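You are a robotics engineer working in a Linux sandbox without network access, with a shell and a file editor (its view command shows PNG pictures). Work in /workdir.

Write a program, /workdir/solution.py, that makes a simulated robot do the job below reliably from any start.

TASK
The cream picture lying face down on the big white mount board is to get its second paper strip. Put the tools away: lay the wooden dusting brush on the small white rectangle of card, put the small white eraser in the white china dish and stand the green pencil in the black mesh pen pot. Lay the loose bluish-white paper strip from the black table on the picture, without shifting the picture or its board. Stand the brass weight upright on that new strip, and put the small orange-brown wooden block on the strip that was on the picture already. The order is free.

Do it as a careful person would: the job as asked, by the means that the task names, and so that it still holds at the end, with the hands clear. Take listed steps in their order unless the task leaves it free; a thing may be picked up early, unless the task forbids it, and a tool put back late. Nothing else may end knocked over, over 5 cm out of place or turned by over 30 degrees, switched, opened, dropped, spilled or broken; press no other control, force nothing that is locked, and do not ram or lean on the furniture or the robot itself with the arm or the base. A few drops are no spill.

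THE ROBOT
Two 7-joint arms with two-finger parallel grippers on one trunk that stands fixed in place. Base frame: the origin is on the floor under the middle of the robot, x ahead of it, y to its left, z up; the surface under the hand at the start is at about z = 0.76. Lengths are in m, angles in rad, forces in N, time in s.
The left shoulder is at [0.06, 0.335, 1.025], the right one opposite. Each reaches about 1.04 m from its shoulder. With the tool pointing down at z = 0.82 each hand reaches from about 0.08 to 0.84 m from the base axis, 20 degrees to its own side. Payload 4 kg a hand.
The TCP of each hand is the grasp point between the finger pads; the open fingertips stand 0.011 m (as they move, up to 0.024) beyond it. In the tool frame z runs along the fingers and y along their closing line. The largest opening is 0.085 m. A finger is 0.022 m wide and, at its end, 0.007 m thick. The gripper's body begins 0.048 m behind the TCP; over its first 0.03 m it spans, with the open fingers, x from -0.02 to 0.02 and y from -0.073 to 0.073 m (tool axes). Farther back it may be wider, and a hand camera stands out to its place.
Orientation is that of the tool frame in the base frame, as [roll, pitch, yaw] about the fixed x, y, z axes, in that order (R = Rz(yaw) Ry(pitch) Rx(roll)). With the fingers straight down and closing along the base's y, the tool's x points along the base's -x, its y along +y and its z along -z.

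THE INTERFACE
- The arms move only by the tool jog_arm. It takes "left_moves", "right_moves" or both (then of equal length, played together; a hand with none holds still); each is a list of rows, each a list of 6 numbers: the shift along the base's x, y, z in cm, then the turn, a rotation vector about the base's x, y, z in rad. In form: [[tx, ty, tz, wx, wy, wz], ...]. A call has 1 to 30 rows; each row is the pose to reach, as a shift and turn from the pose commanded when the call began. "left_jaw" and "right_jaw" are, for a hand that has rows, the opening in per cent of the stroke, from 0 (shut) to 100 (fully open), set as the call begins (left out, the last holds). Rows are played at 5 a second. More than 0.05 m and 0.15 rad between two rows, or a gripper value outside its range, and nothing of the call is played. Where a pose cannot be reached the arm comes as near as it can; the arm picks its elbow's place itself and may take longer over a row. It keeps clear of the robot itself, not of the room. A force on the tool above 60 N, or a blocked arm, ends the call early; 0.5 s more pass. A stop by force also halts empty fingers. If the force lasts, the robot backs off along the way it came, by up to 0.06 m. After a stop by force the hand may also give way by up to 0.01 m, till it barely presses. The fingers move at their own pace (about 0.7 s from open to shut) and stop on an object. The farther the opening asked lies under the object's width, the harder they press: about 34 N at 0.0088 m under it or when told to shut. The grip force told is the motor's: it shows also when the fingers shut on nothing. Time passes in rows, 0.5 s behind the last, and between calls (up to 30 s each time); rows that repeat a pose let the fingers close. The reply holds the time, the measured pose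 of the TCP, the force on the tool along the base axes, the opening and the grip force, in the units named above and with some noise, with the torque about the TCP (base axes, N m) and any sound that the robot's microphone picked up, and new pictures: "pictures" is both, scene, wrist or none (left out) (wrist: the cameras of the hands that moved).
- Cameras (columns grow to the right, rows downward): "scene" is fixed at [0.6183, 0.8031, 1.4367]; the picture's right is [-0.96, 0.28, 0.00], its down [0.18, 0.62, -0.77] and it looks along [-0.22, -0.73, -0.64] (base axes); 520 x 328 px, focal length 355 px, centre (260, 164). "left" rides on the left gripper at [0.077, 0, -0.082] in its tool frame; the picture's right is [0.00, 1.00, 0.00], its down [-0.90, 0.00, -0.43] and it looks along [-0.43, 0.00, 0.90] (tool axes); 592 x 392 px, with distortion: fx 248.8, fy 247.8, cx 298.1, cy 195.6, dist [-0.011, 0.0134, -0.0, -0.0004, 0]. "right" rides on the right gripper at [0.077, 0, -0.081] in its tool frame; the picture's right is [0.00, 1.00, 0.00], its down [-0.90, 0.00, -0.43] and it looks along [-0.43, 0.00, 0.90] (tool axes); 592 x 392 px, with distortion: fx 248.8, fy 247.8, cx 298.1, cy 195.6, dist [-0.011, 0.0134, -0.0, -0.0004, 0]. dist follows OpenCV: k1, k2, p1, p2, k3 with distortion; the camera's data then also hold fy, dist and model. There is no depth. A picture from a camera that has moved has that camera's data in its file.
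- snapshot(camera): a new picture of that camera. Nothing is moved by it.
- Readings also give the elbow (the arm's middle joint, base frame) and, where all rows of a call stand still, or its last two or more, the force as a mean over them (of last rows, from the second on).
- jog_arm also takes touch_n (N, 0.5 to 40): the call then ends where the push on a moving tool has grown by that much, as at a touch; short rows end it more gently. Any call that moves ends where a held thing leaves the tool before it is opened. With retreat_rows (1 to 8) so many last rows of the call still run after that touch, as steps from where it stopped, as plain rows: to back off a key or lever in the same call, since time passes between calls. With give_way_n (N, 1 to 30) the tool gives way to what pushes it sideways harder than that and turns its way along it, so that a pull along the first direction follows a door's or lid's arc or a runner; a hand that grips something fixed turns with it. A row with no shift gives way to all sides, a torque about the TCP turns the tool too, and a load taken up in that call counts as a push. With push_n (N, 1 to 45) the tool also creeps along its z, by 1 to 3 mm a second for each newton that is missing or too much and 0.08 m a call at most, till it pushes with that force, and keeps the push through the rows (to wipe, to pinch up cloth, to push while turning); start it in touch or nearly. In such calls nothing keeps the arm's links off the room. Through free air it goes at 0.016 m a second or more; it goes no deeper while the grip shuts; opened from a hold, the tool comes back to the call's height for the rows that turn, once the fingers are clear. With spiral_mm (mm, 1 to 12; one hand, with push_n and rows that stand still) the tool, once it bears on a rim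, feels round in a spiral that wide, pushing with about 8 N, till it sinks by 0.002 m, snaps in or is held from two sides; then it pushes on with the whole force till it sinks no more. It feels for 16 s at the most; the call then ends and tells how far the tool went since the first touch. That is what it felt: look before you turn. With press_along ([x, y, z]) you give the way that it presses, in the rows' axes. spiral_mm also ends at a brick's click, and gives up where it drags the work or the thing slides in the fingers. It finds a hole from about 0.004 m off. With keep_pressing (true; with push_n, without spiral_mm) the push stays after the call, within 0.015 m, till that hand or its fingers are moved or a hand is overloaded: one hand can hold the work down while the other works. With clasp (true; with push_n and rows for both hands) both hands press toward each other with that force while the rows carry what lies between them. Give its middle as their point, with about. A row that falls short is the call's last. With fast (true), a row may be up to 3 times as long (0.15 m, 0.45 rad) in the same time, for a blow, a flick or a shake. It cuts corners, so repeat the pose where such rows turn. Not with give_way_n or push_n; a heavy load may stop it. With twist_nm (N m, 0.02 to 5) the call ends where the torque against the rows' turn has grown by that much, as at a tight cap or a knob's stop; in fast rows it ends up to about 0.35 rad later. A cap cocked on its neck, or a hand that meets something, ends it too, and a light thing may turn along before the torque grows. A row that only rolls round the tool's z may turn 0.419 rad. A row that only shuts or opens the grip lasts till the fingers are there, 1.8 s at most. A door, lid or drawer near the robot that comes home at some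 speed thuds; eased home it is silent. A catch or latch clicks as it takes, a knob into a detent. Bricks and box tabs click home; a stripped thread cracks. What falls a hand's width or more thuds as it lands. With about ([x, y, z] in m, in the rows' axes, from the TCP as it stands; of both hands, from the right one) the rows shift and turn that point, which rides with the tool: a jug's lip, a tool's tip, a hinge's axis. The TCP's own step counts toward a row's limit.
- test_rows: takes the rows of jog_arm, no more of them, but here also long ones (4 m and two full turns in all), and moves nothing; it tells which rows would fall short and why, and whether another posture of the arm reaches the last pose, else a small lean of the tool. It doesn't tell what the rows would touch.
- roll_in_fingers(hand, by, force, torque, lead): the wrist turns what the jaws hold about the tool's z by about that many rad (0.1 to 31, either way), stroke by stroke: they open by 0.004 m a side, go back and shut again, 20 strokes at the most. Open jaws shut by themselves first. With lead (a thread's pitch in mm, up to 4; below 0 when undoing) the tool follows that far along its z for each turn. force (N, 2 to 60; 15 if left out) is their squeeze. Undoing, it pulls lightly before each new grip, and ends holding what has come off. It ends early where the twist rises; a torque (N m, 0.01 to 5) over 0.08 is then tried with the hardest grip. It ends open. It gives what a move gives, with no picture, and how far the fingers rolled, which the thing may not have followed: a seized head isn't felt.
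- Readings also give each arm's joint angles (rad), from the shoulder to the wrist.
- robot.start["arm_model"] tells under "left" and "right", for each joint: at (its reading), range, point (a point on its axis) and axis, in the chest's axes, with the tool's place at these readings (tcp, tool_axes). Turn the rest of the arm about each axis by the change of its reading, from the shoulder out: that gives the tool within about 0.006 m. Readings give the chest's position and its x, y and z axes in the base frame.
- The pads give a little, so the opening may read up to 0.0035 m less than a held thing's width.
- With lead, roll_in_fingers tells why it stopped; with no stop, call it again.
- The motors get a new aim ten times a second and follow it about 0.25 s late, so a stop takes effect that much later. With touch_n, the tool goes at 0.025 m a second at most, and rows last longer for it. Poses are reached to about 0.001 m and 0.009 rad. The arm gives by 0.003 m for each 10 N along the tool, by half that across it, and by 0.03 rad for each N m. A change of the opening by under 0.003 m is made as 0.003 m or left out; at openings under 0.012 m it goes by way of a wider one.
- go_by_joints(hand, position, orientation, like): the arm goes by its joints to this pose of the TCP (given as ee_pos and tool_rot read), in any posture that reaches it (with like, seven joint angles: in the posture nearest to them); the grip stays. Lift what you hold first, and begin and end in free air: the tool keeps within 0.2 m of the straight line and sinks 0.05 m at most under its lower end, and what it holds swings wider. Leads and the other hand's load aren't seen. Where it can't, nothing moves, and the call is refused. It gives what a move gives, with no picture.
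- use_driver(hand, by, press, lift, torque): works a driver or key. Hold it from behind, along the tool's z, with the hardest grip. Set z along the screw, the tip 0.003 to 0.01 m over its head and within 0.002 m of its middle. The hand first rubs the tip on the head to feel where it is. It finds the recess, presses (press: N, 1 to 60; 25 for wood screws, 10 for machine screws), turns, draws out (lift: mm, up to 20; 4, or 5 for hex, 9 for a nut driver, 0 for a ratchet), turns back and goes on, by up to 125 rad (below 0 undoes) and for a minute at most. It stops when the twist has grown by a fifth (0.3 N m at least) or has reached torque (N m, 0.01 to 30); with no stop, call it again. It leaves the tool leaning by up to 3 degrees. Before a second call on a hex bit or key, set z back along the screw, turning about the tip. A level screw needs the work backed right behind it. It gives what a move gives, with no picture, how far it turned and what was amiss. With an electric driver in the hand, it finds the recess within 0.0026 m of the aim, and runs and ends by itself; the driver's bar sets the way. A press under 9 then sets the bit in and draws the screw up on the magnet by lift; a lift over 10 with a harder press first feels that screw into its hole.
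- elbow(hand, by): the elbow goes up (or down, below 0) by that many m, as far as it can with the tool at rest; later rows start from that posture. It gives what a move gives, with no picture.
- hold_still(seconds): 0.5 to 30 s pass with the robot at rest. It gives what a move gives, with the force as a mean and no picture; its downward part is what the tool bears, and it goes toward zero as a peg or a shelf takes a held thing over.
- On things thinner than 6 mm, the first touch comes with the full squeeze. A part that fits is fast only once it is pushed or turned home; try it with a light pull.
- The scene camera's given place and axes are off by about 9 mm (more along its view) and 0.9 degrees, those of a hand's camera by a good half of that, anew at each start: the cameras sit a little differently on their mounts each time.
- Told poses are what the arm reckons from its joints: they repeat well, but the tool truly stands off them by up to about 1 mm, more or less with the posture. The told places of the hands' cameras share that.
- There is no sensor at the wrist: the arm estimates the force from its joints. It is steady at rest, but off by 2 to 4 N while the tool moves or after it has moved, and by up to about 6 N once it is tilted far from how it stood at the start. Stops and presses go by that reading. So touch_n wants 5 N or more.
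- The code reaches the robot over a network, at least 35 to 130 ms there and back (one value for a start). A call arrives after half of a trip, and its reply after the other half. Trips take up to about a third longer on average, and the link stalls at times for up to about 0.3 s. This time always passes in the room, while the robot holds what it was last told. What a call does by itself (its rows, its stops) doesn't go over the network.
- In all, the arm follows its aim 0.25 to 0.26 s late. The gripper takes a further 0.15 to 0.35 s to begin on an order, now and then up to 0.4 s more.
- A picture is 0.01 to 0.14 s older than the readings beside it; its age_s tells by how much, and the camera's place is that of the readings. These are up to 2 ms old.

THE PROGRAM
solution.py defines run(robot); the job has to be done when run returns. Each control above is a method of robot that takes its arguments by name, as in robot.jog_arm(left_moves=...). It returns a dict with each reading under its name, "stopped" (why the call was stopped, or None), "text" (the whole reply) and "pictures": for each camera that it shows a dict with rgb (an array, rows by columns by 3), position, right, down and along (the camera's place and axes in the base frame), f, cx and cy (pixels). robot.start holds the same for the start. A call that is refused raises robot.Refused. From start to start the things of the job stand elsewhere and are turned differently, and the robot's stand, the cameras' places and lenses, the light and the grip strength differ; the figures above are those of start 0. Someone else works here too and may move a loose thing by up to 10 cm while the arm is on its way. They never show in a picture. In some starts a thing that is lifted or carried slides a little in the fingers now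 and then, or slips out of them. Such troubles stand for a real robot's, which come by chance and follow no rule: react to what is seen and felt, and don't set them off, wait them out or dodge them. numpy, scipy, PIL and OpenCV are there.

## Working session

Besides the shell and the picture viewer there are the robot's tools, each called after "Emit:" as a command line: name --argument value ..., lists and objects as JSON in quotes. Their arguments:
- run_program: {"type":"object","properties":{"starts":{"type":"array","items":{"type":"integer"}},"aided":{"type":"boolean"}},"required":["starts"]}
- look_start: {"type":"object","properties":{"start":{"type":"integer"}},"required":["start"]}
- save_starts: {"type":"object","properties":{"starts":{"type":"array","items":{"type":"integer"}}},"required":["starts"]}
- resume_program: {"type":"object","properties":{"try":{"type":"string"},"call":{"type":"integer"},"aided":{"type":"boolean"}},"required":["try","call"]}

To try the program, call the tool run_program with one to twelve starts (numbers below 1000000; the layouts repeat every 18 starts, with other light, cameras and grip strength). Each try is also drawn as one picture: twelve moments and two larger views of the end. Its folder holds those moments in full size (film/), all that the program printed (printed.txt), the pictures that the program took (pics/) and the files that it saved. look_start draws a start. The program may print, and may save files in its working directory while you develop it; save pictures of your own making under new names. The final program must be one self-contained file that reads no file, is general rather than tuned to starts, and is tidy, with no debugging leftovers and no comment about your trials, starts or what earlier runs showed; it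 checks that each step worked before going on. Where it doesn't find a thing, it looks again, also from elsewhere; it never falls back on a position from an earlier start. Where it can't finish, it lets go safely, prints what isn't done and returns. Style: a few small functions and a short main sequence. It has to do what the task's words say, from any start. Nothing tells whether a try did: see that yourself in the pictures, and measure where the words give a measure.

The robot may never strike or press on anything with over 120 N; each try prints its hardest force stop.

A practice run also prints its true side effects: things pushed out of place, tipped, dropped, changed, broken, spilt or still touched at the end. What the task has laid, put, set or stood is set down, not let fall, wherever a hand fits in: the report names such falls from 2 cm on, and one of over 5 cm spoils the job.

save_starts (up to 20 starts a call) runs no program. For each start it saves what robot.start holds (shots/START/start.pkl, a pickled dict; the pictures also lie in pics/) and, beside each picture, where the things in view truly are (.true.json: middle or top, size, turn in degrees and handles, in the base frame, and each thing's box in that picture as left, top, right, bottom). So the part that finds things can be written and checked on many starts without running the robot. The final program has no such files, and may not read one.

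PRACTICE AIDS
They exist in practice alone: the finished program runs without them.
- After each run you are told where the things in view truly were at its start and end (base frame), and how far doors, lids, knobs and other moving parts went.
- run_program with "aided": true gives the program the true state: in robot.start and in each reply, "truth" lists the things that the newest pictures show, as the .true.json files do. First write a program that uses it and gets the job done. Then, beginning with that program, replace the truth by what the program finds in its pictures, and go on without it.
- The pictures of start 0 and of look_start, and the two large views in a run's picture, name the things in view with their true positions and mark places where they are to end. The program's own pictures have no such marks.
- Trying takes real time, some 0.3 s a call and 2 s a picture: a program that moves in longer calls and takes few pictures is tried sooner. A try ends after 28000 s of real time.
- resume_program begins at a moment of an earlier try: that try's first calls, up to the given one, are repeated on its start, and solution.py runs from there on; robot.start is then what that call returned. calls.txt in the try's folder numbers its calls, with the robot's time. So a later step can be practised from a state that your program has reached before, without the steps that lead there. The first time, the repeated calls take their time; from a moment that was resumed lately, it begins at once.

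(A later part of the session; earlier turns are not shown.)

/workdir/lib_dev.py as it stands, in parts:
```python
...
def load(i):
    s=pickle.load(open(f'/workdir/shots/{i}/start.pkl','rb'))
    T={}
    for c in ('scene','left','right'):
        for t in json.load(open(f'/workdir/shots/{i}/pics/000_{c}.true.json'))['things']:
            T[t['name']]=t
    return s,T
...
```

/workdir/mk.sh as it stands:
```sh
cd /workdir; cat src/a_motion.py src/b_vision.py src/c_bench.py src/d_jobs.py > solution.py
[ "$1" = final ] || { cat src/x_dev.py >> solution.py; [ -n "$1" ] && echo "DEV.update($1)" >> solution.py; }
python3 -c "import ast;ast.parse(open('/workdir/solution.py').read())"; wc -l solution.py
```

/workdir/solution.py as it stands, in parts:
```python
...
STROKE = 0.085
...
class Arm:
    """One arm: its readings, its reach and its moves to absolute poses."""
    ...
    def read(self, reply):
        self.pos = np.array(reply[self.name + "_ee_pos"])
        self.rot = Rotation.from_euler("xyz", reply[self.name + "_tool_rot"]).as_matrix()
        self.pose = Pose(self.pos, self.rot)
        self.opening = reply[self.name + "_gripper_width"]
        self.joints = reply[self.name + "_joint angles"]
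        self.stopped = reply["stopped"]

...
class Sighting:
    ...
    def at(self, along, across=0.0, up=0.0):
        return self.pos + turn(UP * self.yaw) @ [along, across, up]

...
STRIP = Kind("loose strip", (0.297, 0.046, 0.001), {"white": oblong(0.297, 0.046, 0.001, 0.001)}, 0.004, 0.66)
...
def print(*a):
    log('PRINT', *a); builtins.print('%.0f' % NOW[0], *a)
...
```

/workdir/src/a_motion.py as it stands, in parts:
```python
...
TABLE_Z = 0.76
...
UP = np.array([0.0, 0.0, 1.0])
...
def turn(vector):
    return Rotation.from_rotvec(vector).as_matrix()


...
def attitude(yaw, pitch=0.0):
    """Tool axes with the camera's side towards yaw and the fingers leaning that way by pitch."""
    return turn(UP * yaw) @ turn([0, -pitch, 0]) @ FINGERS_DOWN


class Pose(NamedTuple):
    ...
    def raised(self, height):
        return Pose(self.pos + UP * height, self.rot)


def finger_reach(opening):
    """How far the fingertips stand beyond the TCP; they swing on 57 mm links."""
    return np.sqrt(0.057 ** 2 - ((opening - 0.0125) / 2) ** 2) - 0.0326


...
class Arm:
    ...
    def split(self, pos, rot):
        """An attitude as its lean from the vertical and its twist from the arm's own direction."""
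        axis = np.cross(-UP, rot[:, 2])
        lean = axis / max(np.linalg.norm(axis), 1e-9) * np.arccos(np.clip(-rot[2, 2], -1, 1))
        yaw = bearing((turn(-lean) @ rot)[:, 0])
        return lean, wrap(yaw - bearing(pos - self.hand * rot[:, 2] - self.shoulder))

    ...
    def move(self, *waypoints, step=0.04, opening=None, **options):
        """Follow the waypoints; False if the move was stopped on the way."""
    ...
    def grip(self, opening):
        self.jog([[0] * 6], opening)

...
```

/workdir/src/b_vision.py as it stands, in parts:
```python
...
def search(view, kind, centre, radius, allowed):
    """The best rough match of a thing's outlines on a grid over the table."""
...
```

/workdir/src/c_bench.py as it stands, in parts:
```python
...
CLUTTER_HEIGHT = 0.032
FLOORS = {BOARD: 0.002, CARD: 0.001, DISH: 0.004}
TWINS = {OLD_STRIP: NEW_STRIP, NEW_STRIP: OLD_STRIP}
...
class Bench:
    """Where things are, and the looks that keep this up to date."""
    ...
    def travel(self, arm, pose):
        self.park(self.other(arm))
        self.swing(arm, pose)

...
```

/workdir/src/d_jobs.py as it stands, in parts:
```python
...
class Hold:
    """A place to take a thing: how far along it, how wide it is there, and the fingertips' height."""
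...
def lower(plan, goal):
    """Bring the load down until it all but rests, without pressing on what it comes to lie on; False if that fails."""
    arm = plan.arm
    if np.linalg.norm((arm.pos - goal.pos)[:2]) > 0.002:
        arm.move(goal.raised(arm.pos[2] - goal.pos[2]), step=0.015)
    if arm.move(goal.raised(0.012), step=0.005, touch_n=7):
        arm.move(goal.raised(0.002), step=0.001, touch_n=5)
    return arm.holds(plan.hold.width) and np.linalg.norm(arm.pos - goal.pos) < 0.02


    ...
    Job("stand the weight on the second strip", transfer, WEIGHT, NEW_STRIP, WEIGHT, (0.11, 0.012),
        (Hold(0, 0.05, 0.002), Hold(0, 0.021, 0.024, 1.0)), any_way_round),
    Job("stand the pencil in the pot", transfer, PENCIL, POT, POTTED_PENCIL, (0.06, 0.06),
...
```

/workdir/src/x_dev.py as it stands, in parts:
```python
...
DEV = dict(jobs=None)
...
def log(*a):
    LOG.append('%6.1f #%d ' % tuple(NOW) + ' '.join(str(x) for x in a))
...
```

Emit:
run_program --starts '[7,9,10,11]' --aided true

```text
start 7: the program ran to its end; ended at 297 s after 153 calls; force stops 0; side effects: none; picture: runs/013_start7/film.png
truly, at the start (base frame, m): flat dusting brush middle [0.358, 0.37, 0.765], turned 0.0 degrees; mount board offcut middle [0.684, 0.457, 0.761], turned 120.0 degrees; eraser middle [0.415, 0.25, 0.767], turned 48.0 degrees; white china dish middle [0.496, -0.165, 0.781], turned 9.0 degrees; green pencil middle [0.704, 0.281, 0.764], turned -5.0 degrees; pen pot middle [0.82, 0.165, 0.809], turned 106.0 degrees; paper strip middle [0.38, -0.08, 0.76], its own corners [[0.352, 0.068, 0.76], [0.362, -0.229, 0.76], [0.408, -0.228, 0.761], [0.398, 0.069, 0.761]], 100% lying open; watercolour picture middle [0.425, 0.32, 0.761],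 its own corners [[0.337, 0.459, 0.762], [0.348, 0.176, 0.762], [0.512, 0.182, 0.762], [0.501, 0.465, 0.762]], 100% lying open; brass paper weight middle [0.489, 0.025, 0.782], turned -74.0 degrees; pine offcut middle [0.599, 0.095, 0.767], turned -53.0 degrees; picture's paper strip middle [0.482, 0.33, 0.762], its own corners [[0.453, 0.478, 0.763], [0.465, 0.181, 0.763], [0.512, 0.183, 0.762], [0.499, 0.48, 0.762]], 100% lying open; near turn button middle [0.591, -0.183, 0.792], turned to 0.0 degrees (shut 0.0, open 90.0); white mount board middle [0.426, 0.318, 0.761], turned -88.0 degrees; left turn button middle [0.703, 0.019, 0.792], turned to 0.0 degrees (shut 0.0, open 90.0)
truly, at the end (base frame, m): flat dusting brush middle [0.685, 0.457, 0.766], turned 30.0 degrees; mount board offcut middle [0.684, 0.457, 0.761], turned 120.0 degrees; eraser middle [0.497, -0.169, 0.771], turned -45.0 degrees; white china dish middle [0.496, -0.165, 0.781], turned 9.0 degrees; green pencil middle [0.824, 0.152, 0.833], turned 104.0 degrees; pen pot middle [0.82, 0.165, 0.809], turned 106.0 degrees; paper strip middle [0.409, 0.324, 0.761], its own corners [[0.38, 0.471, 0.762], [0.392, 0.175, 0.762], [0.438, 0.176, 0.763], [0.426, 0.473, 0.763]], 100% lying open; watercolour picture middle [0.425, 0.32, 0.761], its own corners [[0.337, 0.459, 0.762], [0.348, 0.176, 0.762], [0.512, 0.182, 0.762], [0.501, 0.465, 0.762]], 100% lying open; brass paper weight middle [0.41, 0.324, 0.783], turned -55.0 degrees; pine offcut middle [0.48, 0.329, 0.768], turned -87.0 degrees; picture's paper strip middle [0.482, 0.331, 0.762], its own corners [[0.452, 0.478, 0.763], [0.465, 0.181, 0.763], [0.512, 0.183, 0.762], [0.499, 0.48, 0.762]], 100% lying open; bone folder middle [0.375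, -0.6, 0.763], turned 78.0 degrees; opened tape roll middle [0.471, 0.664, 0.775], turned -90.0 degrees; second length of tape middle [0.492, 0.654, 0.775], its own corners [[0.481, 0.64, 0.761], [0.495, 0.673, 0.761], [0.496, 0.669, 0.79], [0.482, 0.641, 0.79]], 19% lying open; aluminium ruler middle [0.622, 0.583, 0.764], turned -88.0 degrees; brown backing board middle [0.65, -0.605, 0.761], turned 1.0 degrees
truly, parts that move: near turn button turns from 0 (shut) to 90 (open) degrees: 0 at the start, 0 to 0 on the way, 0 at the end; left turn button turns from 0 (shut) to 90 (open) degrees: 0 at the start, 0 to 0 on the way, 0 at the end; far turn button turns from 0 (shut) to 90 (open) degrees: 0 at the start, 0 to 0 on the way, 0 at the end
190 Trying again to stand the weight on the second strip: the weight is not where it was.
297 All done.

start 9: the program ran to its end; ended at 348 s after 185 calls; force stops 0; side effects: none; picture: runs/013_start9/film.png
truly, at the start (base frame, m): flat dusting brush middle [0.308, 0.27, 0.765], turned 0.0 degrees; mount board offcut middle [0.764, 0.229, 0.761], turned 61.0 degrees; eraser middle [0.348, 0.174, 0.767], turned 56.0 degrees; white china dish middle [0.363, -0.47, 0.781], turned 96.0 degrees; green pencil middle [0.634, 0.39, 0.764], turned -5.0 degrees; pen pot middle [0.723, 0.018, 0.809], turned 134.0 degrees; paper strip middle [0.33, -0.18, 0.76], its own corners [[0.302, -0.032, 0.76], [0.312, -0.329, 0.76], [0.358, -0.328, 0.761], [0.348, -0.031, 0.761]], 100% lying open; watercolour picture middle [0.375, 0.22, 0.761], its own corners [[0.287, 0.359, 0.762], [0.298, 0.076, 0.762], [0.462, 0.082, 0.762], [0.451, 0.365, 0.762]], 100% lying open; brass paper weight middle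 [0.609, 0.096, 0.782], turned 39.0 degrees; pine offcut middle [0.4, -0.02, 0.767], turned -94.0 degrees; picture's paper strip middle [0.432, 0.23, 0.762], its own corners [[0.403, 0.378, 0.763], [0.415, 0.081, 0.763], [0.462, 0.083, 0.762], [0.449, 0.38, 0.762]], 100% lying open; white mount board middle [0.376, 0.218, 0.761], turned -88.0 degrees; near turn button middle [0.54, -0.283, 0.792], turned to 0.0 degrees (shut 0.0, open 90.0); left turn button middle [0.653, -0.081, 0.792], turned to 0.0 degrees (shut 0.0, open 90.0); filler sheet middle [0.665, -0.271, 0.785], its own corners [[0.57, -0.116, 0.785], [0.57, -0.426, 0.785], [0.76, -0.426, 0.785], [0.76, -0.116, 0.785]], 100% lying open; white window mat middle [0.665, -0.271, 0.784], turned -90.0 degrees
truly, at the end (base frame, m): flat dusting brush middle [0.765, 0.227, 0.766], turned -28.0 degrees; mount board offcut middle [0.764, 0.229, 0.761], turned 61.0 degrees; eraser middle [0.367, -0.474, 0.771], turned -30.0 degrees; white china dish middle [0.363, -0.47, 0.781], turned 96.0 degrees; green pencil middle [0.727, 0.002, 0.836], turned -79.0 degrees; pen pot middle [0.723, 0.018, 0.809], turned 134.0 degrees; paper strip middle [0.361, 0.224, 0.761], its own corners [[0.331, 0.371, 0.762], [0.345, 0.074, 0.763], [0.391, 0.076, 0.763], [0.377, 0.373, 0.763]], 100% lying open; watercolour picture middle [0.375, 0.221, 0.761], its own corners [[0.287, 0.359, 0.762], [0.298, 0.076, 0.762], [0.462, 0.082, 0.762], [0.451, 0.365, 0.762]], 100% lying open; brass paper weight middle [0.362, 0.224, 0.783], turned -55.0 degrees; pine offcut middle [0.433, 0.23, 0.768], turned -87.0 degrees; picture's paper strip middle [0.432, 0.23, 0.762], its own corners [[0.403, 0.378, 0.763], [0.415, 0.081, 0.763],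 [0.461, 0.083, 0.762], [0.449, 0.38, 0.762]], 100% lying open; opened tape roll middle [0.421, 0.564, 0.775], turned -90.0 degrees; third length of tape middle [0.414, 0.542, 0.775], its own corners [[0.4, 0.551, 0.761], [0.43, 0.54, 0.761], [0.431, 0.541, 0.79], [0.4, 0.55, 0.79]], 18% lying open; second length of tape middle [0.442, 0.554, 0.775], its own corners [[0.431, 0.54, 0.761], [0.445, 0.573, 0.761], [0.446, 0.569, 0.79], [0.432, 0.541, 0.79]], 19% lying open; bone folder middle [0.325, -0.7, 0.763], turned 78.0 degrees; aluminium ruler middle [0.572, 0.483, 0.764], turned -88.0 degrees
truly, parts that move: near turn button turns from 0 (shut) to 90 (open) degrees: 0 at the start, 0 to 0 on the way, 0 at the end; left turn button turns from 0 (shut) to 90 (open) degrees: 0 at the start, 0 to 0 on the way, 0 at the end; right turn button turns from 0 (shut) to 90 (open) degrees: 0 at the start, 0 to 0 on the way, 0 at the end; far turn button turns from 0 (shut) to 90 (open) degrees: 0 at the start, 0 to 0 on the way, 0 at the end
192 Trying again to stand the weight on the second strip: the weight is not where it was.
216 Trying again to stand the weight on the second strip: the weight did not get to the second strip.
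239 Trying again to stand the weight on the second strip: the weight did not get to the second strip.
348 All done.

start 10: the program ran to its end; ended at 302 s after 142 calls; force stops 0; side effects: none; picture: runs/013_start10/film.png
truly, at the start (base frame, m): flat dusting brush middle [0.308, 0.42, 0.765], turned 0.0 degrees; mount board offcut middle [0.784, 0.44, 0.761], turned -21.0 degrees; eraser middle [0.358, 0.32, 0.767], turned -100.0 degrees; white china dish middle [0.445, -0.148, 0.781], turned 74.0 degrees; green pencil middle [0.601, 0.539, 0.764], turned 173.0 degrees; pen pot middle [0.73, 0.243, 0.809], turned 100.0 degrees; paper strip middle [0.33, -0.03, 0.76], its own corners [[0.302, 0.118, 0.76], [0.312, -0.179, 0.76], [0.358, -0.178, 0.761], [0.348, 0.119, 0.761]], 100% lying open; watercolour picture middle [0.375, 0.37, 0.761], its own corners [[0.287, 0.509, 0.762], [0.298, 0.226, 0.762], [0.462, 0.232, 0.762], [0.451, 0.515, 0.762]], 100% lying open; brass paper weight middle [0.416, 0.041, 0.782], turned -161.0 degrees; pine offcut middle [0.565, 0.315, 0.767], turned 80.0 degrees; picture's paper strip middle [0.432, 0.38, 0.762], its own corners [[0.403, 0.528, 0.763], [0.415, 0.231, 0.763], [0.462, 0.233, 0.762], [0.449, 0.53, 0.762]], 100% lying open; near turn button middle [0.541, -0.133, 0.792], turned to 0.0 degrees (shut 0.0, open 90.0); left turn button middle [0.653, 0.069, 0.792], turned to 0.0 degrees (shut 0.0, open 90.0); white mount board middle [0.376, 0.368, 0.761], turned -88.0 degrees; third length of tape middle [0.414, 0.692, 0.775], its own corners [[0.4, 0.701, 0.761], [0.431, 0.69, 0.761], [0.431, 0.691, 0.79], [0.4, 0.7, 0.79]], 18% lying open; filler sheet middle [0.665, -0.121, 0.785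], its own corners [[0.57, 0.034, 0.785], [0.57, -0.276, 0.785], [0.76, -0.276, 0.785], [0.76, 0.034, 0.785]], 100% lying open
truly, at the end (base frame, m): flat dusting brush middle [0.785, 0.441, 0.766], turned -111.0 degrees; mount board offcut middle [0.784, 0.44, 0.761], turned -21.0 degrees; eraser middle [0.446, -0.149, 0.771], turned 135.0 degrees; white china dish middle [0.445, -0.148, 0.781], turned 74.0 degrees; green pencil middle [0.743, 0.239, 0.833], turned 165.0 degrees; pen pot middle [0.73, 0.243, 0.809], turned 100.0 degrees; paper strip middle [0.362, 0.371, 0.761], its own corners [[0.331, 0.518, 0.762], [0.348, 0.222, 0.763], [0.394, 0.224, 0.763], [0.377, 0.521, 0.762]], 100% lying open; watercolour picture middle [0.375, 0.37, 0.761], its own corners [[0.287, 0.508, 0.762], [0.299, 0.226, 0.762], [0.462, 0.232, 0.762], [0.451, 0.515, 0.762]], 100% lying open; brass paper weight middle [0.363, 0.373, 0.783], turned -54.0 degrees; pine offcut middle [0.433, 0.38, 0.768], turned 93.0 degrees; picture's paper strip middle [0.432, 0.38, 0.762], its own corners [[0.402, 0.528, 0.763], [0.415, 0.231, 0.763], [0.462, 0.233, 0.762], [0.449, 0.53, 0.762]], 100% lying open; bone folder middle [0.325, -0.55, 0.763], turned 78.0 degrees; second length of tape middle [0.442, 0.704, 0.775], its own corners [[0.431, 0.69, 0.761], [0.445, 0.723, 0.761], [0.446, 0.719, 0.79], [0.432, 0.691, 0.79]], 19% lying open; opened tape roll middle [0.421, 0.714, 0.775], turned -90.0 degrees; aluminium ruler middle [0.572, 0.633, 0.764], turned -88.0 degrees; brown backing board middle [0.6, -0.555, 0.761], turned 1.0 degrees
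truly, parts that move: near turn button turns from 0 (shut) to 90 (open) degrees: 0 at the start, 0 to 0 on the way, 0 at the end; left turn button turns from 0 (shut) to 90 (open) degrees: 0 at the start, 0 to 0 on the way, 0 at the end; right turn button turns from 0 (shut) to 90 (open) degrees: 0 at the start, 0 to 0 on the way, 0 at the end; far turn button turns from 0 (shut) to 90 (open) degrees: 0 at the start, 0 to 0 on the way, 0 at the end
302 All done.

start 11: the program ran to its end; ended at 290 s after 144 calls; force stops 0; side effects: none; picture: runs/013_start11/film.png
truly, at the start (base frame, m): flat dusting brush middle [0.408, 0.22, 0.765], turned 0.0 degrees; mount board offcut middle [0.874, 0.273, 0.761], turned -30.0 degrees; eraser middle [0.462, 0.141, 0.767], turned -106.0 degrees; white china dish middle [0.54, -0.24, 0.781], turned 104.0 degrees; green pencil middle [0.688, 0.231, 0.764], turned 1.0 degrees; pen pot middle [0.813, 0.035, 0.809], turned 114.0 degrees; paper strip middle [0.43, -0.23, 0.76], its own corners [[0.402, -0.082, 0.76], [0.412, -0.379, 0.76], [0.458, -0.378, 0.761], [0.448, -0.081, 0.761]], 100% lying open; watercolour picture middle [0.475, 0.17, 0.761], its own corners [[0.387, 0.309, 0.762], [0.398, 0.026, 0.762], [0.562, 0.032, 0.762], [0.551, 0.315, 0.762]], 100% lying open; brass paper weight middle [0.684, 0.127, 0.782], turned 33.0 degrees; pine offcut middle [0.665, -0.003, 0.767], turned -140.0 degrees; picture's paper strip middle [0.532, 0.18, 0.762], its own corners [[0.503, 0.328, 0.763], [0.515, 0.031, 0.763], [0.561, 0.033, 0.762], [0.549, 0.33, 0.762]], 100% lying open; white mount board middle [0.476, 0.168, 0.761], turned -88.0 degrees; third length of tape middle [0.514,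 0.492, 0.775], its own corners [[0.5, 0.501, 0.761], [0.53, 0.49, 0.761], [0.531, 0.491, 0.79], [0.5, 0.5, 0.79]], 18% lying open; fourth length of tape middle [0.499, 0.518, 0.775], its own corners [[0.506, 0.534, 0.761], [0.499, 0.502, 0.761], [0.5, 0.501, 0.79], [0.507, 0.534, 0.79]], 19% lying open; second length of tape middle [0.542, 0.504, 0.775], its own corners [[0.531, 0.49, 0.761], [0.545, 0.523, 0.761], [0.546, 0.519, 0.79], [0.532, 0.491, 0.79]], 19% lying open; opened tape roll middle [0.521, 0.514, 0.775], turned -90.0 degrees
truly, at the end (base frame, m): flat dusting brush middle [0.876, 0.273, 0.766], turned 60.0 degrees; mount board offcut middle [0.874, 0.273, 0.761], turned -30.0 degrees; eraser middle [0.539, -0.24, 0.771], turned -165.0 degrees; white china dish middle [0.54, -0.24, 0.781], turned 104.0 degrees; green pencil middle [0.817, 0.022, 0.833], turned 107.0 degrees; pen pot middle [0.813, 0.035, 0.809], turned 114.0 degrees; paper strip middle [0.46, 0.174, 0.761], its own corners [[0.43, 0.321, 0.762], [0.444, 0.024, 0.762], [0.491, 0.026, 0.763], [0.476, 0.323, 0.762]], 100% lying open; watercolour picture middle [0.475, 0.17, 0.761], its own corners [[0.387, 0.309, 0.762], [0.398, 0.026, 0.762], [0.562, 0.032, 0.762], [0.551, 0.315, 0.762]], 100% lying open; brass paper weight middle [0.462, 0.169, 0.783], turned 61.0 degrees; pine offcut middle [0.531, 0.181, 0.768], turned -88.0 degrees; picture's paper strip middle [0.532, 0.18, 0.762], its own corners [[0.503, 0.328, 0.763], [0.515, 0.031, 0.763], [0.562, 0.033, 0.762], [0.549, 0.33, 0.762]], 100% lying open; opened tape roll middle [0.521, 0.514, 0.775], turned -90.0 degrees; second length of tape middle [0.542, 0.504, 0.775], its own corners [[0.531, 0.49, 0.761], [0.545, 0.523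, 0.761], [0.546, 0.519, 0.79], [0.532, 0.491, 0.79]], 19% lying open; bone folder middle [0.425, -0.75, 0.763], turned 78.0 degrees; aluminium ruler middle [0.672, 0.433, 0.764], turned -88.0 degrees; near turn button middle [0.64, -0.333, 0.792], turned to 0.0 degrees (shut 0.0, open 90.0)
truly, parts that move: near turn button turns from 0 (shut) to 90 (open) degrees: 0 at the start, 0 to 0 on the way, 0 at the end; left turn button turns from 0 (shut) to 90 (open) degrees: 0 at the start, 0 to 0 on the way, 0 at the end; far turn button turns from 0 (shut) to 90 (open) degrees: 0 at the start, 0 to 0 on the way, 0 at the end
290 All done.
```

```bash
cd /workdir; grep -h END runs/013*/log.txt; awk '/PLAN weight/{p=1} /PLAN pencil/{p=0} p' runs/013_start9/log.txt | sed -e 's/ q \[[^]]*\]//' | cut -c1-210; grep "truth brass" runs/013_start7/log.txt | head -2
```

```text
 301.8 #142 END picture 1 board 0 old 1
 290.2 #144 END picture 0 board 0 old 1
 297.4 #153 END picture 0 board 0 old 1
 348.2 #185 END picture 0 board 0 old 1
 185.8 #89 PLAN weight left cost 0.78 Hold(along=0, width=0.05, tips=0.002, cost=0.0) pitch 0.00
 190.8 #90 go_by_joints l 0 {} [0.609, 0.0955, 0.9421] w0.0851 F [-1, 0, 0] 
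 190.8 #91   locate weight moved 0.0007 score 0.86 [0.6081, 0.0958] yaw 0 err -0.9 -0.2
 192.5 #92 jog_arm l 5 {'left_jaw': 82.4} [0.6076, 0.0954, 0.8431] w0.0703 F [-1, 0, 1] 
 192.5 #92    truth brass paper weight [0.609, 0.096, 0.782] -> [0.67, 0.122, 0.782] yaw 39.0 42.0 tilt 0 None
 192.5 #93   locate weight moved 0.0657 score 0.80 [0.668, 0.1228] yaw 0 err -2.0 0.8
 192.5 #93 PRINT Trying again to stand the weight on the second strip: the weight is not where it was.
 193.8 #94 jog_arm l 3 {} [0.6078, 0.0963, 0.9436] w0.0703 F [0, 2, 0] 
 193.8 #94    truth brass paper weight [0.67, 0.122, 0.782] -> [0.69, 0.131, 0.782] yaw 42.0 42.0 tilt 0 None
 197.0 #95 go_by_joints l 0 {} [0.359, 0.2252, 0.9695] w0.0703 F [1, 0, 0] 
 198.1 #96 jog_arm l 1 {'left_jaw': 100.0} [0.3589, 0.225, 0.9695] w0.0851 F [1, -1, 0] 
 198.1 #97   locate second strip moved 0.0004 score 0.77 [0.361, 0.2245] yaw 93 err -0.0 0.5
 200.8 #98 go_by_joints l 0 {} [0.6273, 0.137, 0.9638] w0.0851 F [-1, 1, 0] 
 200.8 #99   locate weight moved 0.0234 score 0.73 [0.6898, 0.1315] yaw 0 err -0.2 0.5
 200.8 #99   locate second strip None [0.361, 0.2245] yaw 93 err -0.0 0.5
 200.8 #99 PLAN weight left cost 0.83 Hold(along=0, width=0.05, tips=0.002, cost=0.0) pitch 0.13
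 203.5 #100 go_by_joints l 0 {} [0.6875, 0.1324, 0.9431] w0.0851 F [0, 1, 1] 
 203.5 #101   locate weight moved 0.0002 score 0.74 [0.6896, 0.1314] yaw 0 err -0.4 0.4
 205.4 #102 jog_arm l 5 {'left_jaw': 82.4} [0.6877, 0.1318, 0.8446] w0.0703 F [0, 2, 1] 
 205.4 #103   locate weight moved 0.0002 score 0.73 [0.6898, 0.1313] yaw 0 err -0.2 0.3
 206.3 #104 jog_arm l 1 {'left_jaw': 82.4} [0.6877, 0.1325, 0.8351] w0.0703 F [0, 0, 2] 
 209.1 #105 jog_arm l 11 {'touch_n': 8} [0.6877, 0.1319, 0.7846] w0.0703 F [0, 1, 1] 
 211.0 #106 jog_arm l 1 {'left_jaw': 0.0} [0.6879, 0.1321, 0.7847] w0.0496 F [1, 1, 1] 
 212.6 #107 jog_arm l 20 {} [0.6418, 0.1458, 0.8153] w0.0207 F [0, 0, 0] stopped in row 5 (left hand): the held thing left the tool; the commanded pose is now the 
 212.6 #107    truth brass paper weight [0.69, 0.131, 0.782] -> [0.692, 0.133, 0.782] yaw 42.0 42.0 tilt 0 None
 214.3 #108 jog_arm l 1 {'left_jaw': 75.3} [0.6422, 0.1456, 0.8152] w0.0636 F [-1, 0, 0] 
 215.5 #109 jog_arm l 3 {} [0.6419, 0.1461, 0.8457] w0.0636 F [0, 1, 0] 
 215.5 #109 PRINT Trying again to stand the weight on the second strip: the weight did not get to the second strip.
 216.7 #110 jog_arm l 3 {} [0.6411, 0.1462, 0.9441] w0.0636 F [0, 0, 0] 
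 219.6 #111 go_by_joints l 0 {} [0.3587, 0.2253, 0.9694] w0.0636 F [1, 1, 1] 
 220.7 #112 jog_arm l 1 {'left_jaw': 100.0} [0.3589, 0.2252, 0.9693] w0.0851 F [1, 1, 0] 
 220.7 #113   locate second strip moved 0.0006 score 0.77 [0.361, 0.2241] yaw 93 err -0.0 0.1
 223.2 #114 go_by_joints l 0 {} [0.6026, 0.1581, 0.9646] w0.0851 F [-1, 0, 2] 
 223.2 #115   locate weight moved 0.0491 score 0.79 [0.6916, 0.1338] yaw 0 err -0.4 0.8
 223.2 #115   locate second strip None [0.361, 0.2241] yaw 93 err -0.0 0.1
 223.2 #115 PLAN weight left cost 0.81 Hold(along=0, width=0.05, tips=0.002, cost=0.0) pitch 0.13
 226.1 #116 go_by_joints l 0 {} [0.6901, 0.1348, 0.9441] w0.0851 F [0, 0, 0] 
 226.1 #117   locate weight moved 0.0003 score 0.74 [0.6915, 0.1335] yaw 0 err -0.5 0.5
 227.9 #118 jog_arm l 5 {'left_jaw': 82.4} [0.6891, 0.1335, 0.8441] w0.0703 F [0, 1, 1] 
 227.9 #119   locate weight moved 0.0004 score 0.70 [0.6919, 0.1335] yaw 0 err -0.1 0.5
 228.8 #120 jog_arm l 1 {'left_jaw': 82.4} [0.6898, 0.1351, 0.835] w0.0703 F [0, 0, 1] 
 231.6 #121 jog_arm l 11 {'touch_n': 8} [0.6897, 0.1344, 0.7837] w0.0703 F [0, -1, 2] 
 233.4 #122 jog_arm l 1 {'left_jaw': 0.0} [0.6892, 0.1334, 0.7844] w0.0496 F [-2, 0, 3] 
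 235.9 #123 jog_arm l 20 {} [0.5562, 0.1719, 0.8144] w0.0300 F [0, 1, 0] stopped in row 10 (left hand): the held thing left the tool; the commanded pose is now the
 235.9 #123    truth brass paper weight [0.692, 0.133, 0.782] -> [0.613, 0.156, 0.782] yaw 42.0 31.0 tilt 0 None
 237.7 #124 jog_arm l 1 {'left_jaw': 75.3} [0.5559, 0.1717, 0.8145] w0.0640 F [0, 1, 0] 
 238.8 #125 jog_arm l 3 {} [0.5558, 0.1726, 0.8449] w0.0640 F [-1, 0, -1] 
 238.8 #125 PRINT Trying again to stand the weight on the second strip: the weight did not get to the second strip.
 240.2 #126 jog_arm l 3 {} [0.5561, 0.1716, 0.9436] w0.0640 F [0, 0, -1] 
 242.4 #127 go_by_joints l 0 {} [0.3584, 0.2251, 0.9692] w0.0640 F [1, 0, 0] 
 243.6 #128 jog_arm l 1 {'left_jaw': 100.0} [0.3589, 0.2248, 0.9691] w0.0851 F [0, 0, 0] 
 243.6 #129   locate second strip moved 0.0004 score 0.77 [0.3611, 0.2243] yaw 93 err 0.1 0.3
 245.2 #130 go_by_joints l 0 {} [0.5165, 0.1842, 0.9642] w0.0851 F [-1, 1, 2] 
 245.2 #131   locate weight moved 0.0566 score 0.78 [0.6128, 0.1566] yaw 0 err -0.2 0.6
 245.2 #131   locate second strip moved 0.0031 score 0.28 [0.3622, 0.2252] yaw 93 err 1.2 1.2
 245.2 #131 PLAN weight left cost 0.66 Hold(along=0, width=0.05, tips=0.002, cost=0.0) pitch 0.00
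 249.7 #132 go_by_joints l 0 {} [0.6127, 0.1569, 0.9426] w0.0851 F [-1, 0, 1] 
 249.7 #133   locate weight moved 0.0012 score 0.85 [0.6119, 0.1557] yaw 0 err -1.1 -0.3
 251.5 #134 jog_arm l 5 {'left_jaw': 82.4} [0.6122, 0.1552, 0.8428] w0.0699 F [0, 1, 1] 
 251.5 #135   locate weight moved 0.0006 score 0.69 [0.6114, 0.1561] yaw 0 err -1.6 0.1
 252.4 #136 jog_arm l 1 {'left_jaw': 82.4} [0.6113, 0.1563, 0.8332] w0.0699 F [-1, 0, 1] 
 255.0 #137 jog_arm l 10 {'touch_n': 8} [0.6116, 0.1558, 0.783] w0.0699 F [0, 0, 1] 
 256.9 #138 jog_arm l 1 {'left_jaw': 0.0} [0.6113, 0.1557, 0.7834] w0.0492 F [0, 0, 1] 
 260.5 #139 jog_arm l 15 {} [0.3624, 0.2257, 0.8155] w0.0492 F [-1, 1, -2] 
 260.5 #139    truth brass paper weight [0.613, 0.156, 0.782] -> [0.363, 0.225, 0.814] yaw 31.0 -56.0 tilt 0 None
 260.5 #140   locate second strip None [0.3622, 0.2252] yaw 93 err 1.2 1.2
 262.0 #141 jog_arm l 4 {'touch_n': 7} [0.3621, 0.2255, 0.7961] w0.0492 F [0, 0, -2] 
 262.0 #141    truth brass paper weight [0.363, 0.225, 0.814] -> [0.362, 0.225, 0.795] yaw -56.0 -56.0 tilt 0 None
 264.4 #142 jog_arm l 9 {'touch_n': 5} [0.3618, 0.2249, 0.7876] w0.0492 F [0, 0, -3] 
 264.4 #142    truth brass paper weight [0.362, 0.225, 0.795] -> [0.362, 0.224, 0.787] yaw -56.0 -55.0 tilt 0 None
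 265.6 #143 jog_arm l 1 {'left_jaw': 75.3} [0.3621, 0.2245, 0.788] w0.0640 F [-2, 0, 0] 
 265.6 #143    truth brass paper weight [0.362, 0.224, 0.787] -> [0.362, 0.224, 0.783] yaw -55.0 -55.0 tilt 0 None
 266.7 #144 jog_arm l 3 {} [0.3617, 0.225, 0.8176] w0.0640 F [0, 1, -1] 
 268.1 #145 jog_arm l 4 {} [0.3618, 0.2245, 0.9435] w0.0640 F [0, 0, 0] 
 270.6 #146 go_by_joints l 0 {} [0.3599, 0.2258, 0.9693] w0.0640 F [0, 2, 1] 
 271.8 #147 jog_arm l 1 {'left_jaw': 100.0} [0.3599, 0.2258, 0.9693] w0.0847 F [0, 2, 1] 
 271.8 #148   locate weight moved 0.0010 score 0.79 [0.3631, 0.2247] yaw -87 err 1.1 0.7
 271.8 #148   locate second strip moved 0.0029 score 0.66 [0.3612, 0.2246] yaw 93 err 0.2 0.6
 190.0 #91    truth brass paper weight [0.489, 0.025, 0.782] -> [0.447, 0.072, 0.782] yaw -74.0 -72.0 tilt 0 None
 191.3 #93    truth brass paper weight [0.447, 0.072, 0.782] -> [0.426, 0.096, 0.782] yaw -72.0 -72.0 tilt 0 None
```

View /workdir/runs/013_start9/film.png

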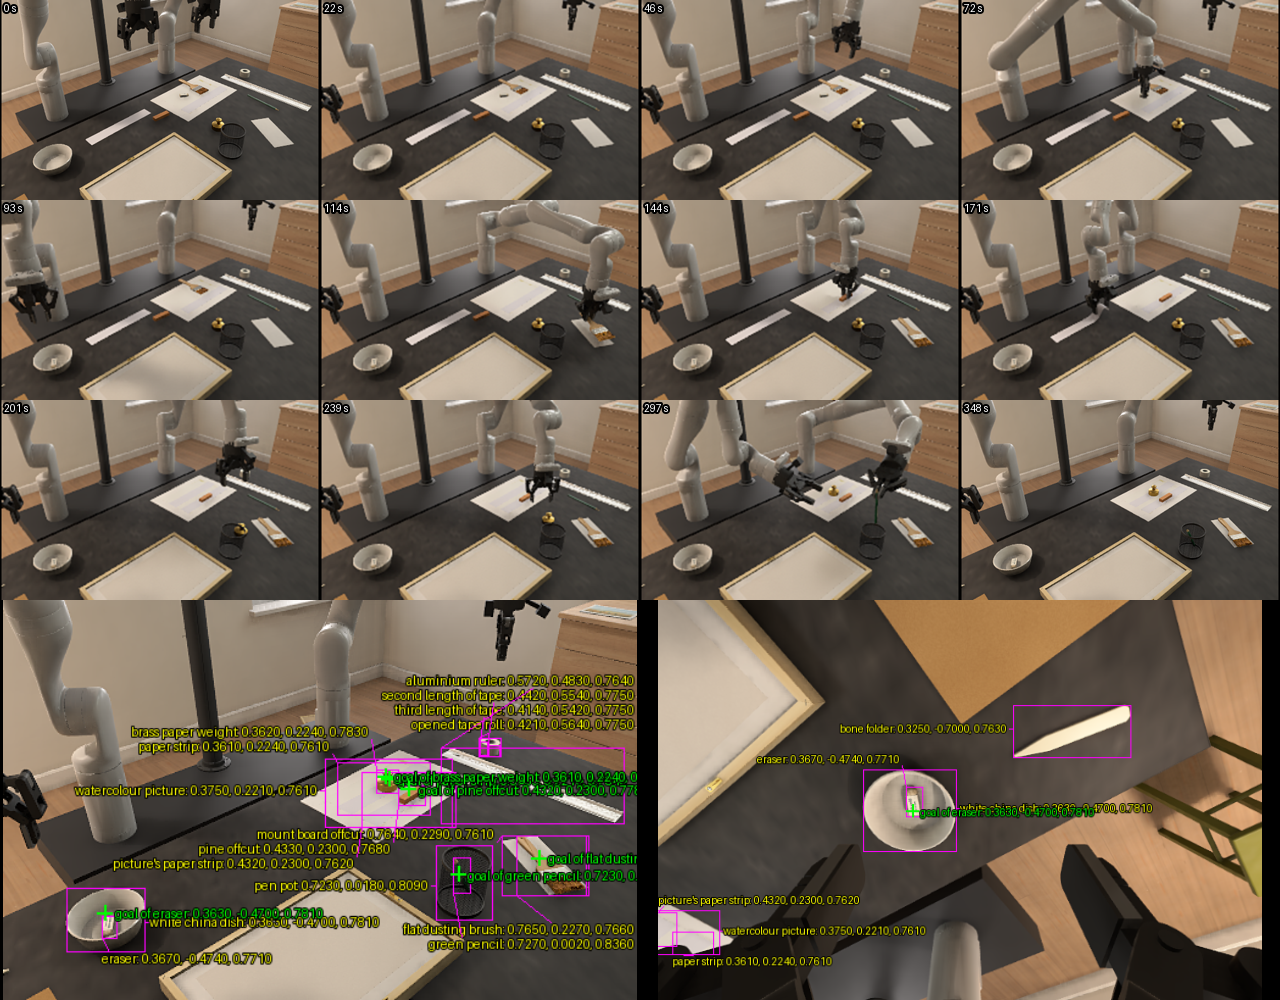

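```bash
cd /workdir && cat > src/x_pen.py <<'E'

def run(robot):
    bench = Bench(robot); arm = bench.arms[0]
    def truth(name):
        for cam in ('left', 'scene'):
            for t in robot.snapshot(camera=cam)['truth']:
                if t['name'] == name: return t
    frame = lambda t, f: Pose(np.r_[t['centre'][:2], TABLE_Z + f], turn(UP * 0))
    name = 'brass paper weight'; t = truth(name); first = True; out = []
    for pitch, dz, width, off in ((0, 2, .05, 0), (0, 5, .05, 0), (0, 8, .05, 0), (0.13, 2, .05, 0), (0.13, 0, .05, 0), (0.13, 5, .05, 0), (0.39, 2, .05, 0), (0.39, 0, .05, 0), (0, 2, .05, 0.006), (0, 24, .021, 0), (0.26, 24, .021, 0)):
        rot = attitude(0, pitch); tips = [off, 0, dz / 1000 + 0.011 * abs(np.sin(pitch)) + 0.004 * np.cos(pitch)]
        for _ in range(2):
            pose = frame(t, 0) @ Pose(tips - rot[:, 2] * (finger_reach(width) - 0.004), rot)
            if first: bench.travel(arm, pose); arm.move(pose.raised(0.07)); robot.hold_still(seconds=3); t = truth(name); first = False
            else: arm.move(pose.raised(0.05), opening=width + 0.02); break
        arm.move(pose, step=0.005, touch_n=8); z0 = arm.pos[2]
        arm.grip(0); w = arm.opening; rise = arm.pos[2] - z0
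        ok = arm.move(pose.raised(0.01), step=0.01) and arm.move(*[Pose(pose.pos + [0, d, 0.01], pose.rot) for d in (0.02, -0.02, 0.02, -0.02, 0)], step=0.03); b = truth(name)
        out.append('p%.2f dz%.0f off%.3f w%.1f rise%.1f | %s w%.1f z%.3f tilt%d' % (pitch, dz, off, w * 1e3, rise * 1e3, ok, arm.opening * 1e3, b['centre'][2], b['tilt']))
        if ok: arm.move(pose.raised(0.001), step=0.004, touch_n=6)
        arm.grip(width + 0.025); t = truth(name)
    print(*out, sep='\n')
E
cat src/a_motion.py src/b_vision.py src/c_bench.py src/x_pen.py > solution.py; python3 vv.py 2 1 013_start9 103 135
```

```text
(no output)
```

Emit:
run_program --starts '[11]' --aided true

```text
start 11: the program ran to its end; ended at 150 s after 105 calls; force stops 0; side effects: none; picture: runs/014_start11/film.png
truly, at the start (base frame, m): flat dusting brush middle [0.408, 0.22, 0.765], turned 0.0 degrees; mount board offcut middle [0.874, 0.273, 0.761], turned -30.0 degrees; eraser middle [0.462, 0.141, 0.767], turned -106.0 degrees; white china dish middle [0.54, -0.24, 0.781], turned 104.0 degrees; green pencil middle [0.688, 0.231, 0.764], turned 1.0 degrees; pen pot middle [0.813, 0.035, 0.809], turned 114.0 degrees; paper strip middle [0.43, -0.23, 0.76], its own corners [[0.402, -0.082, 0.76], [0.412, -0.379, 0.76], [0.458, -0.378, 0.761], [0.448, -0.081, 0.761]], 100% lying open; watercolour picture middle [0.475, 0.17, 0.761], its own corners [[0.387, 0.309, 0.762], [0.398, 0.026, 0.762], [0.562, 0.032, 0.762], [0.551, 0.315, 0.762]], 100% lying open; brass paper weight middle [0.684, 0.127, 0.782], turned 33.0 degrees; pine offcut middle [0.665, -0.003, 0.767], turned -140.0 degrees; picture's paper strip middle [0.532, 0.18, 0.762], its own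 corners [[0.503, 0.328, 0.763], [0.515, 0.031, 0.763], [0.561, 0.033, 0.762], [0.549, 0.33, 0.762]], 100% lying open; white mount board middle [0.476, 0.168, 0.761], turned -88.0 degrees; third length of tape middle [0.514, 0.492, 0.775], its own corners [[0.5, 0.501, 0.761], [0.53, 0.49, 0.761], [0.531, 0.491, 0.79], [0.5, 0.5, 0.79]], 18% lying open; fourth length of tape middle [0.499, 0.518, 0.775], its own corners [[0.506, 0.534, 0.761], [0.499, 0.502, 0.761], [0.5, 0.501, 0.79], [0.507, 0.534, 0.79]], 19% lying open; second length of tape middle [0.542, 0.504, 0.775], its own corners [[0.531, 0.49, 0.761], [0.545, 0.523, 0.761], [0.546, 0.519, 0.79], [0.532, 0.491, 0.79]], 19% lying open; opened tape roll middle [0.521, 0.514, 0.775], turned -90.0 degrees
truly, at the end (base frame, m): flat dusting brush middle [0.408, 0.22, 0.765], turned 0.0 degrees; mount board offcut middle [0.874, 0.273, 0.761], turned -30.0 degrees; white china dish middle [0.54, -0.24, 0.781], turned 104.0 degrees; green pencil middle [0.688, 0.231, 0.764], turned 1.0 degrees; pen pot middle [0.813, 0.035, 0.809], turned 114.0 degrees; paper strip middle [0.43, -0.23, 0.76], its own corners [[0.402, -0.082, 0.76], [0.412, -0.379, 0.76], [0.458, -0.378, 0.761], [0.448, -0.081, 0.761]], 100% lying open; watercolour picture middle [0.475, 0.17, 0.761], its own corners [[0.387, 0.309, 0.762], [0.398, 0.026, 0.762], [0.562, 0.032, 0.762], [0.551, 0.315, 0.762]], 100% lying open; brass paper weight middle [0.654, 0.18, 0.782], turned 37.0 degrees; pine offcut middle [0.665, -0.003, 0.767], turned -140.0 degrees; picture's paper strip middle [0.532, 0.18, 0.762], its own corners [[0.503, 0.328, 0.763], [0.515, 0.031, 0.763], [0.561, 0.033, 0.762], [0.549, 0.33, 0.762]], 100% lying open; white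 mount board middle [0.476, 0.168, 0.761], turned -88.0 degrees; aluminium ruler middle [0.672, 0.433, 0.764], turned -88.0 degrees; bone folder middle [0.425, -0.75, 0.763], turned 78.0 degrees; second length of tape middle [0.542, 0.504, 0.775], its own corners [[0.531, 0.49, 0.761], [0.545, 0.523, 0.761], [0.546, 0.519, 0.79], [0.532, 0.491, 0.79]], 19% lying open; opened tape roll middle [0.521, 0.514, 0.775], turned -90.0 degrees; near turn button middle [0.64, -0.333, 0.792], turned to 0.0 degrees (shut 0.0, open 90.0)
truly, parts that move: left turn button turns from 0 (shut) to 90 (open) degrees: 0 at the start, 0 to 0 on the way, 0 at the end; near turn button turns from 0 (shut) to 90 (open) degrees: 0 at the start, 0 to 0 on the way, 0 at the end
p0.00 dz2 off0.000 w50.0 rise0.0 | True w50.0 z0.793 tilt1
p0.00 dz5 off0.000 w50.0 rise-0.1 | True w50.0 z0.793 tilt0
p0.00 dz8 off0.000 w50.0 rise0.4 | True w50.0 z0.793 tilt0
p0.13 dz2 off0.000 w50.0 rise0.3 | True w50.0 z0.792 tilt0
p0.13 dz0 off0.000 w50.0 rise0.4 | True w50.0 z0.792 tilt0
p0.13 dz5 off0.000 w50.0 rise0.1 | True w50.0 z0.793 tilt0
p0.39 dz2 off0.000 w50.0 rise0.5 | True w50.0 z0.793 tilt0
p0.39 dz0 off0.000 w50.0 rise0.9 | True w50.0 z0.793 tilt0
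p0.00 dz2 off0.006 w50.0 rise0.7 | True w50.0 z0.793 tilt0
p0.00 dz24 off0.000 w23.6 rise0.2 | True w23.6 z0.792 tilt0
p0.26 dz24 off0.000 w23.6 rise0.1 | True w24.0 z0.782 tilt0
```

View /workdir/v/m.png

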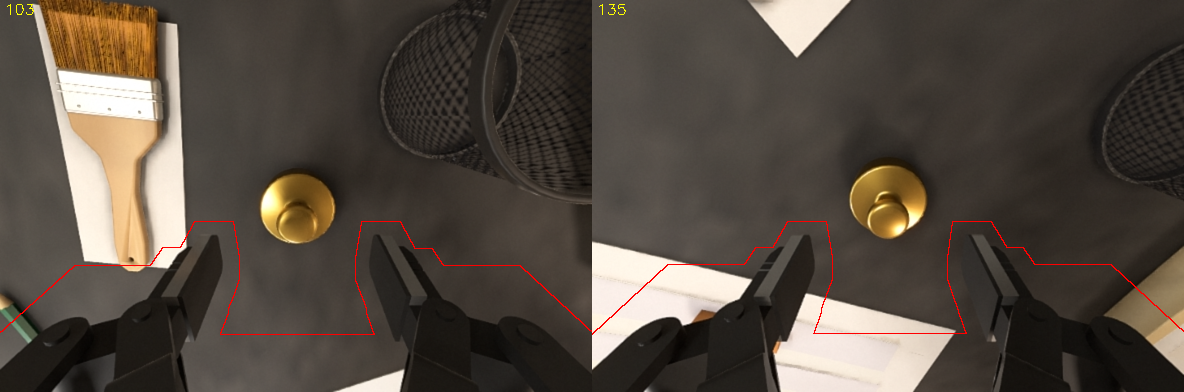

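```bash
cd /workdir && cat > tm.py <<'E'
# first truth change of each thing relative to the plan it falls in
import sys,re
for f in sys.argv[1:]:
    cur='survey'; o=[]; last=''
    for l in open(f+'/log.txt'):
        m=re.search(r'PLAN (\w+)',l)
        if m: cur=m[1]; held=False
        if "_jaw': 0.0" in l or 'push_n' in l: held=True; cur='strip' if 'push_n' in l else cur
        m=re.search(r'truth (.*?) (\[.*?\]) -> (\[.*?\])',l)
        if m:
            n=m[1]; a,b=eval(m[2]),eval(m[3]); d=((a[0]-b[0])**2+(a[1]-b[1])**2)**.5
            if cur=='survey' or not(held and (cur in n or (cur=='block' and 'pine' in n))):
                o.append('%s:%s %.0fmm @%s'%(cur,n.split()[-1],d*1e3,l.split()[1]))
        if 'left the tool' in l: o.append('SLIP '+cur)
    print(f[5:],o)
E
python3 tm.py runs/009* runs/010* runs/013*
```

```text
009_start0 ['block:picture 4mm @#68', 'block:strip 5mm @#68']
009_start8 []
010_start1 []
010_start2 []
010_start3 []
010_start4 []
010_start5 ['weight:weight 63mm @#96']
010_start6 ['SLIP brush']
013_start10 []
013_start11 []
013_start7 ['weight:weight 63mm @#91', 'weight:weight 32mm @#93']
013_start9 ['weight:weight 66mm @#92', 'weight:weight 22mm @#94', 'SLIP weight', 'SLIP weight']
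```

```bash
cd /workdir && python3 - <<'E'
def sub(f, a, b):
    s=open(f).read(); assert s.count(a)==1,(f,a,s.count(a)); open(f,'w').write(s.replace(a,b))
sub('src/c_bench.py','BOARD: 0.002,','BOARD: 0.0015,')
sub('src/d_jobs.py','Hold(0, 0.021, 0.024, 1.0)','Hold(0, 0.024, 0.024, 1.0)')
sub('src/d_jobs.py','goal.raised(0.002), step','goal.raised(0.0015), step')
sub('src/x_dev.py','''def run(robot):
''','''_carry, _move, _draw = carry, Arm.move, draw
DROPS = {}
def carry(bench, kind, plan, goal):
    fr = DROPS.get(kind.name)
    if not fr: return _carry(bench, kind, plan, goal)
    f = fr.pop(0); arm = plan.arm
    def cut(*way, **k):
        _move(arm, *way[:max(int(len(way) * f), 1)], **k); log('INJECT drop', kind.name, f)
        arm.grip(plan.hold.width + 0.01); arm.grip(0); return False
    arm.move = cut
    try: return _carry(bench, kind, plan, goal)
    finally: del arm.move
def move_(arm, *way, **k):
    if DROPS.get('strip') and 0.05 < arm.opening < 0.06 and not arm.load and k.get('step') == 0.012 and np.linalg.norm(way[0].pos - arm.pos) > 0.3:
        f = DROPS['strip'].pop(0); _move(arm, Pose(arm.pos + (way[0].pos - arm.pos) * f, way[0].rot), **k); log('INJECT drop strip', f); arm.grip(STROKE)
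    return _move(arm, *way, **k)
Arm.move = move_
def draw(bench, kind, goal):
    if 'shift' in DROPS:
        dx, dy, dyaw = DROPS.pop('shift'); s = bench.at[STRIP]; old = Sighting(s.pos, s.yaw)
        _draw(bench, kind, Sighting(s.pos + [dx, dy, 0], s.yaw + dyaw)); bench.at[STRIP] = old; log('INJECT shift')
    return _draw(bench, kind, goal)
def run(robot):
    key = '%.4f' % robot.start['left_ee_pos'][0]
    DEV.update(DEV.get('by', {}).get(key, {})); DROPS.update(DEV.get('drops', {}))
''')
E
cat > mkby.py <<'E'
# mkby.py "{start: dict(jobs=.., drops=..)}" : build with per-start dev settings
import sys,pickle,os
cfg=eval(sys.argv[1]); by={'%.4f'%pickle.load(open(f'shots/{k}/start.pkl','rb'))['left_ee_pos'][0]:v for k,v in cfg.items()}
assert len(by)==len(cfg)
os.system('bash mk.sh'); open('solution.py','a').write('DEV.update(by=%r)\n'%by)
E
python3 mkby.py "{12:dict(drops={'eraser':[0.5,0.88],'strip':[0.4],'pencil':[0.5]}),13:dict(drops={'eraser':[1.0],'strip':[0.75],'block':[0.85],'pencil':[0.85]}),14:dict(drops={'brush':[0.15],'shift':(-0.05,-0.06,0.15),'weight':[0.85],'pencil':[1.0]}),15:dict(drops={'eraser':[0.2],'strip':[0.88],'block':[0.5],'weight':[0.7],'pencil':[0.7]})}"
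```

```text
1076 solution.py
```

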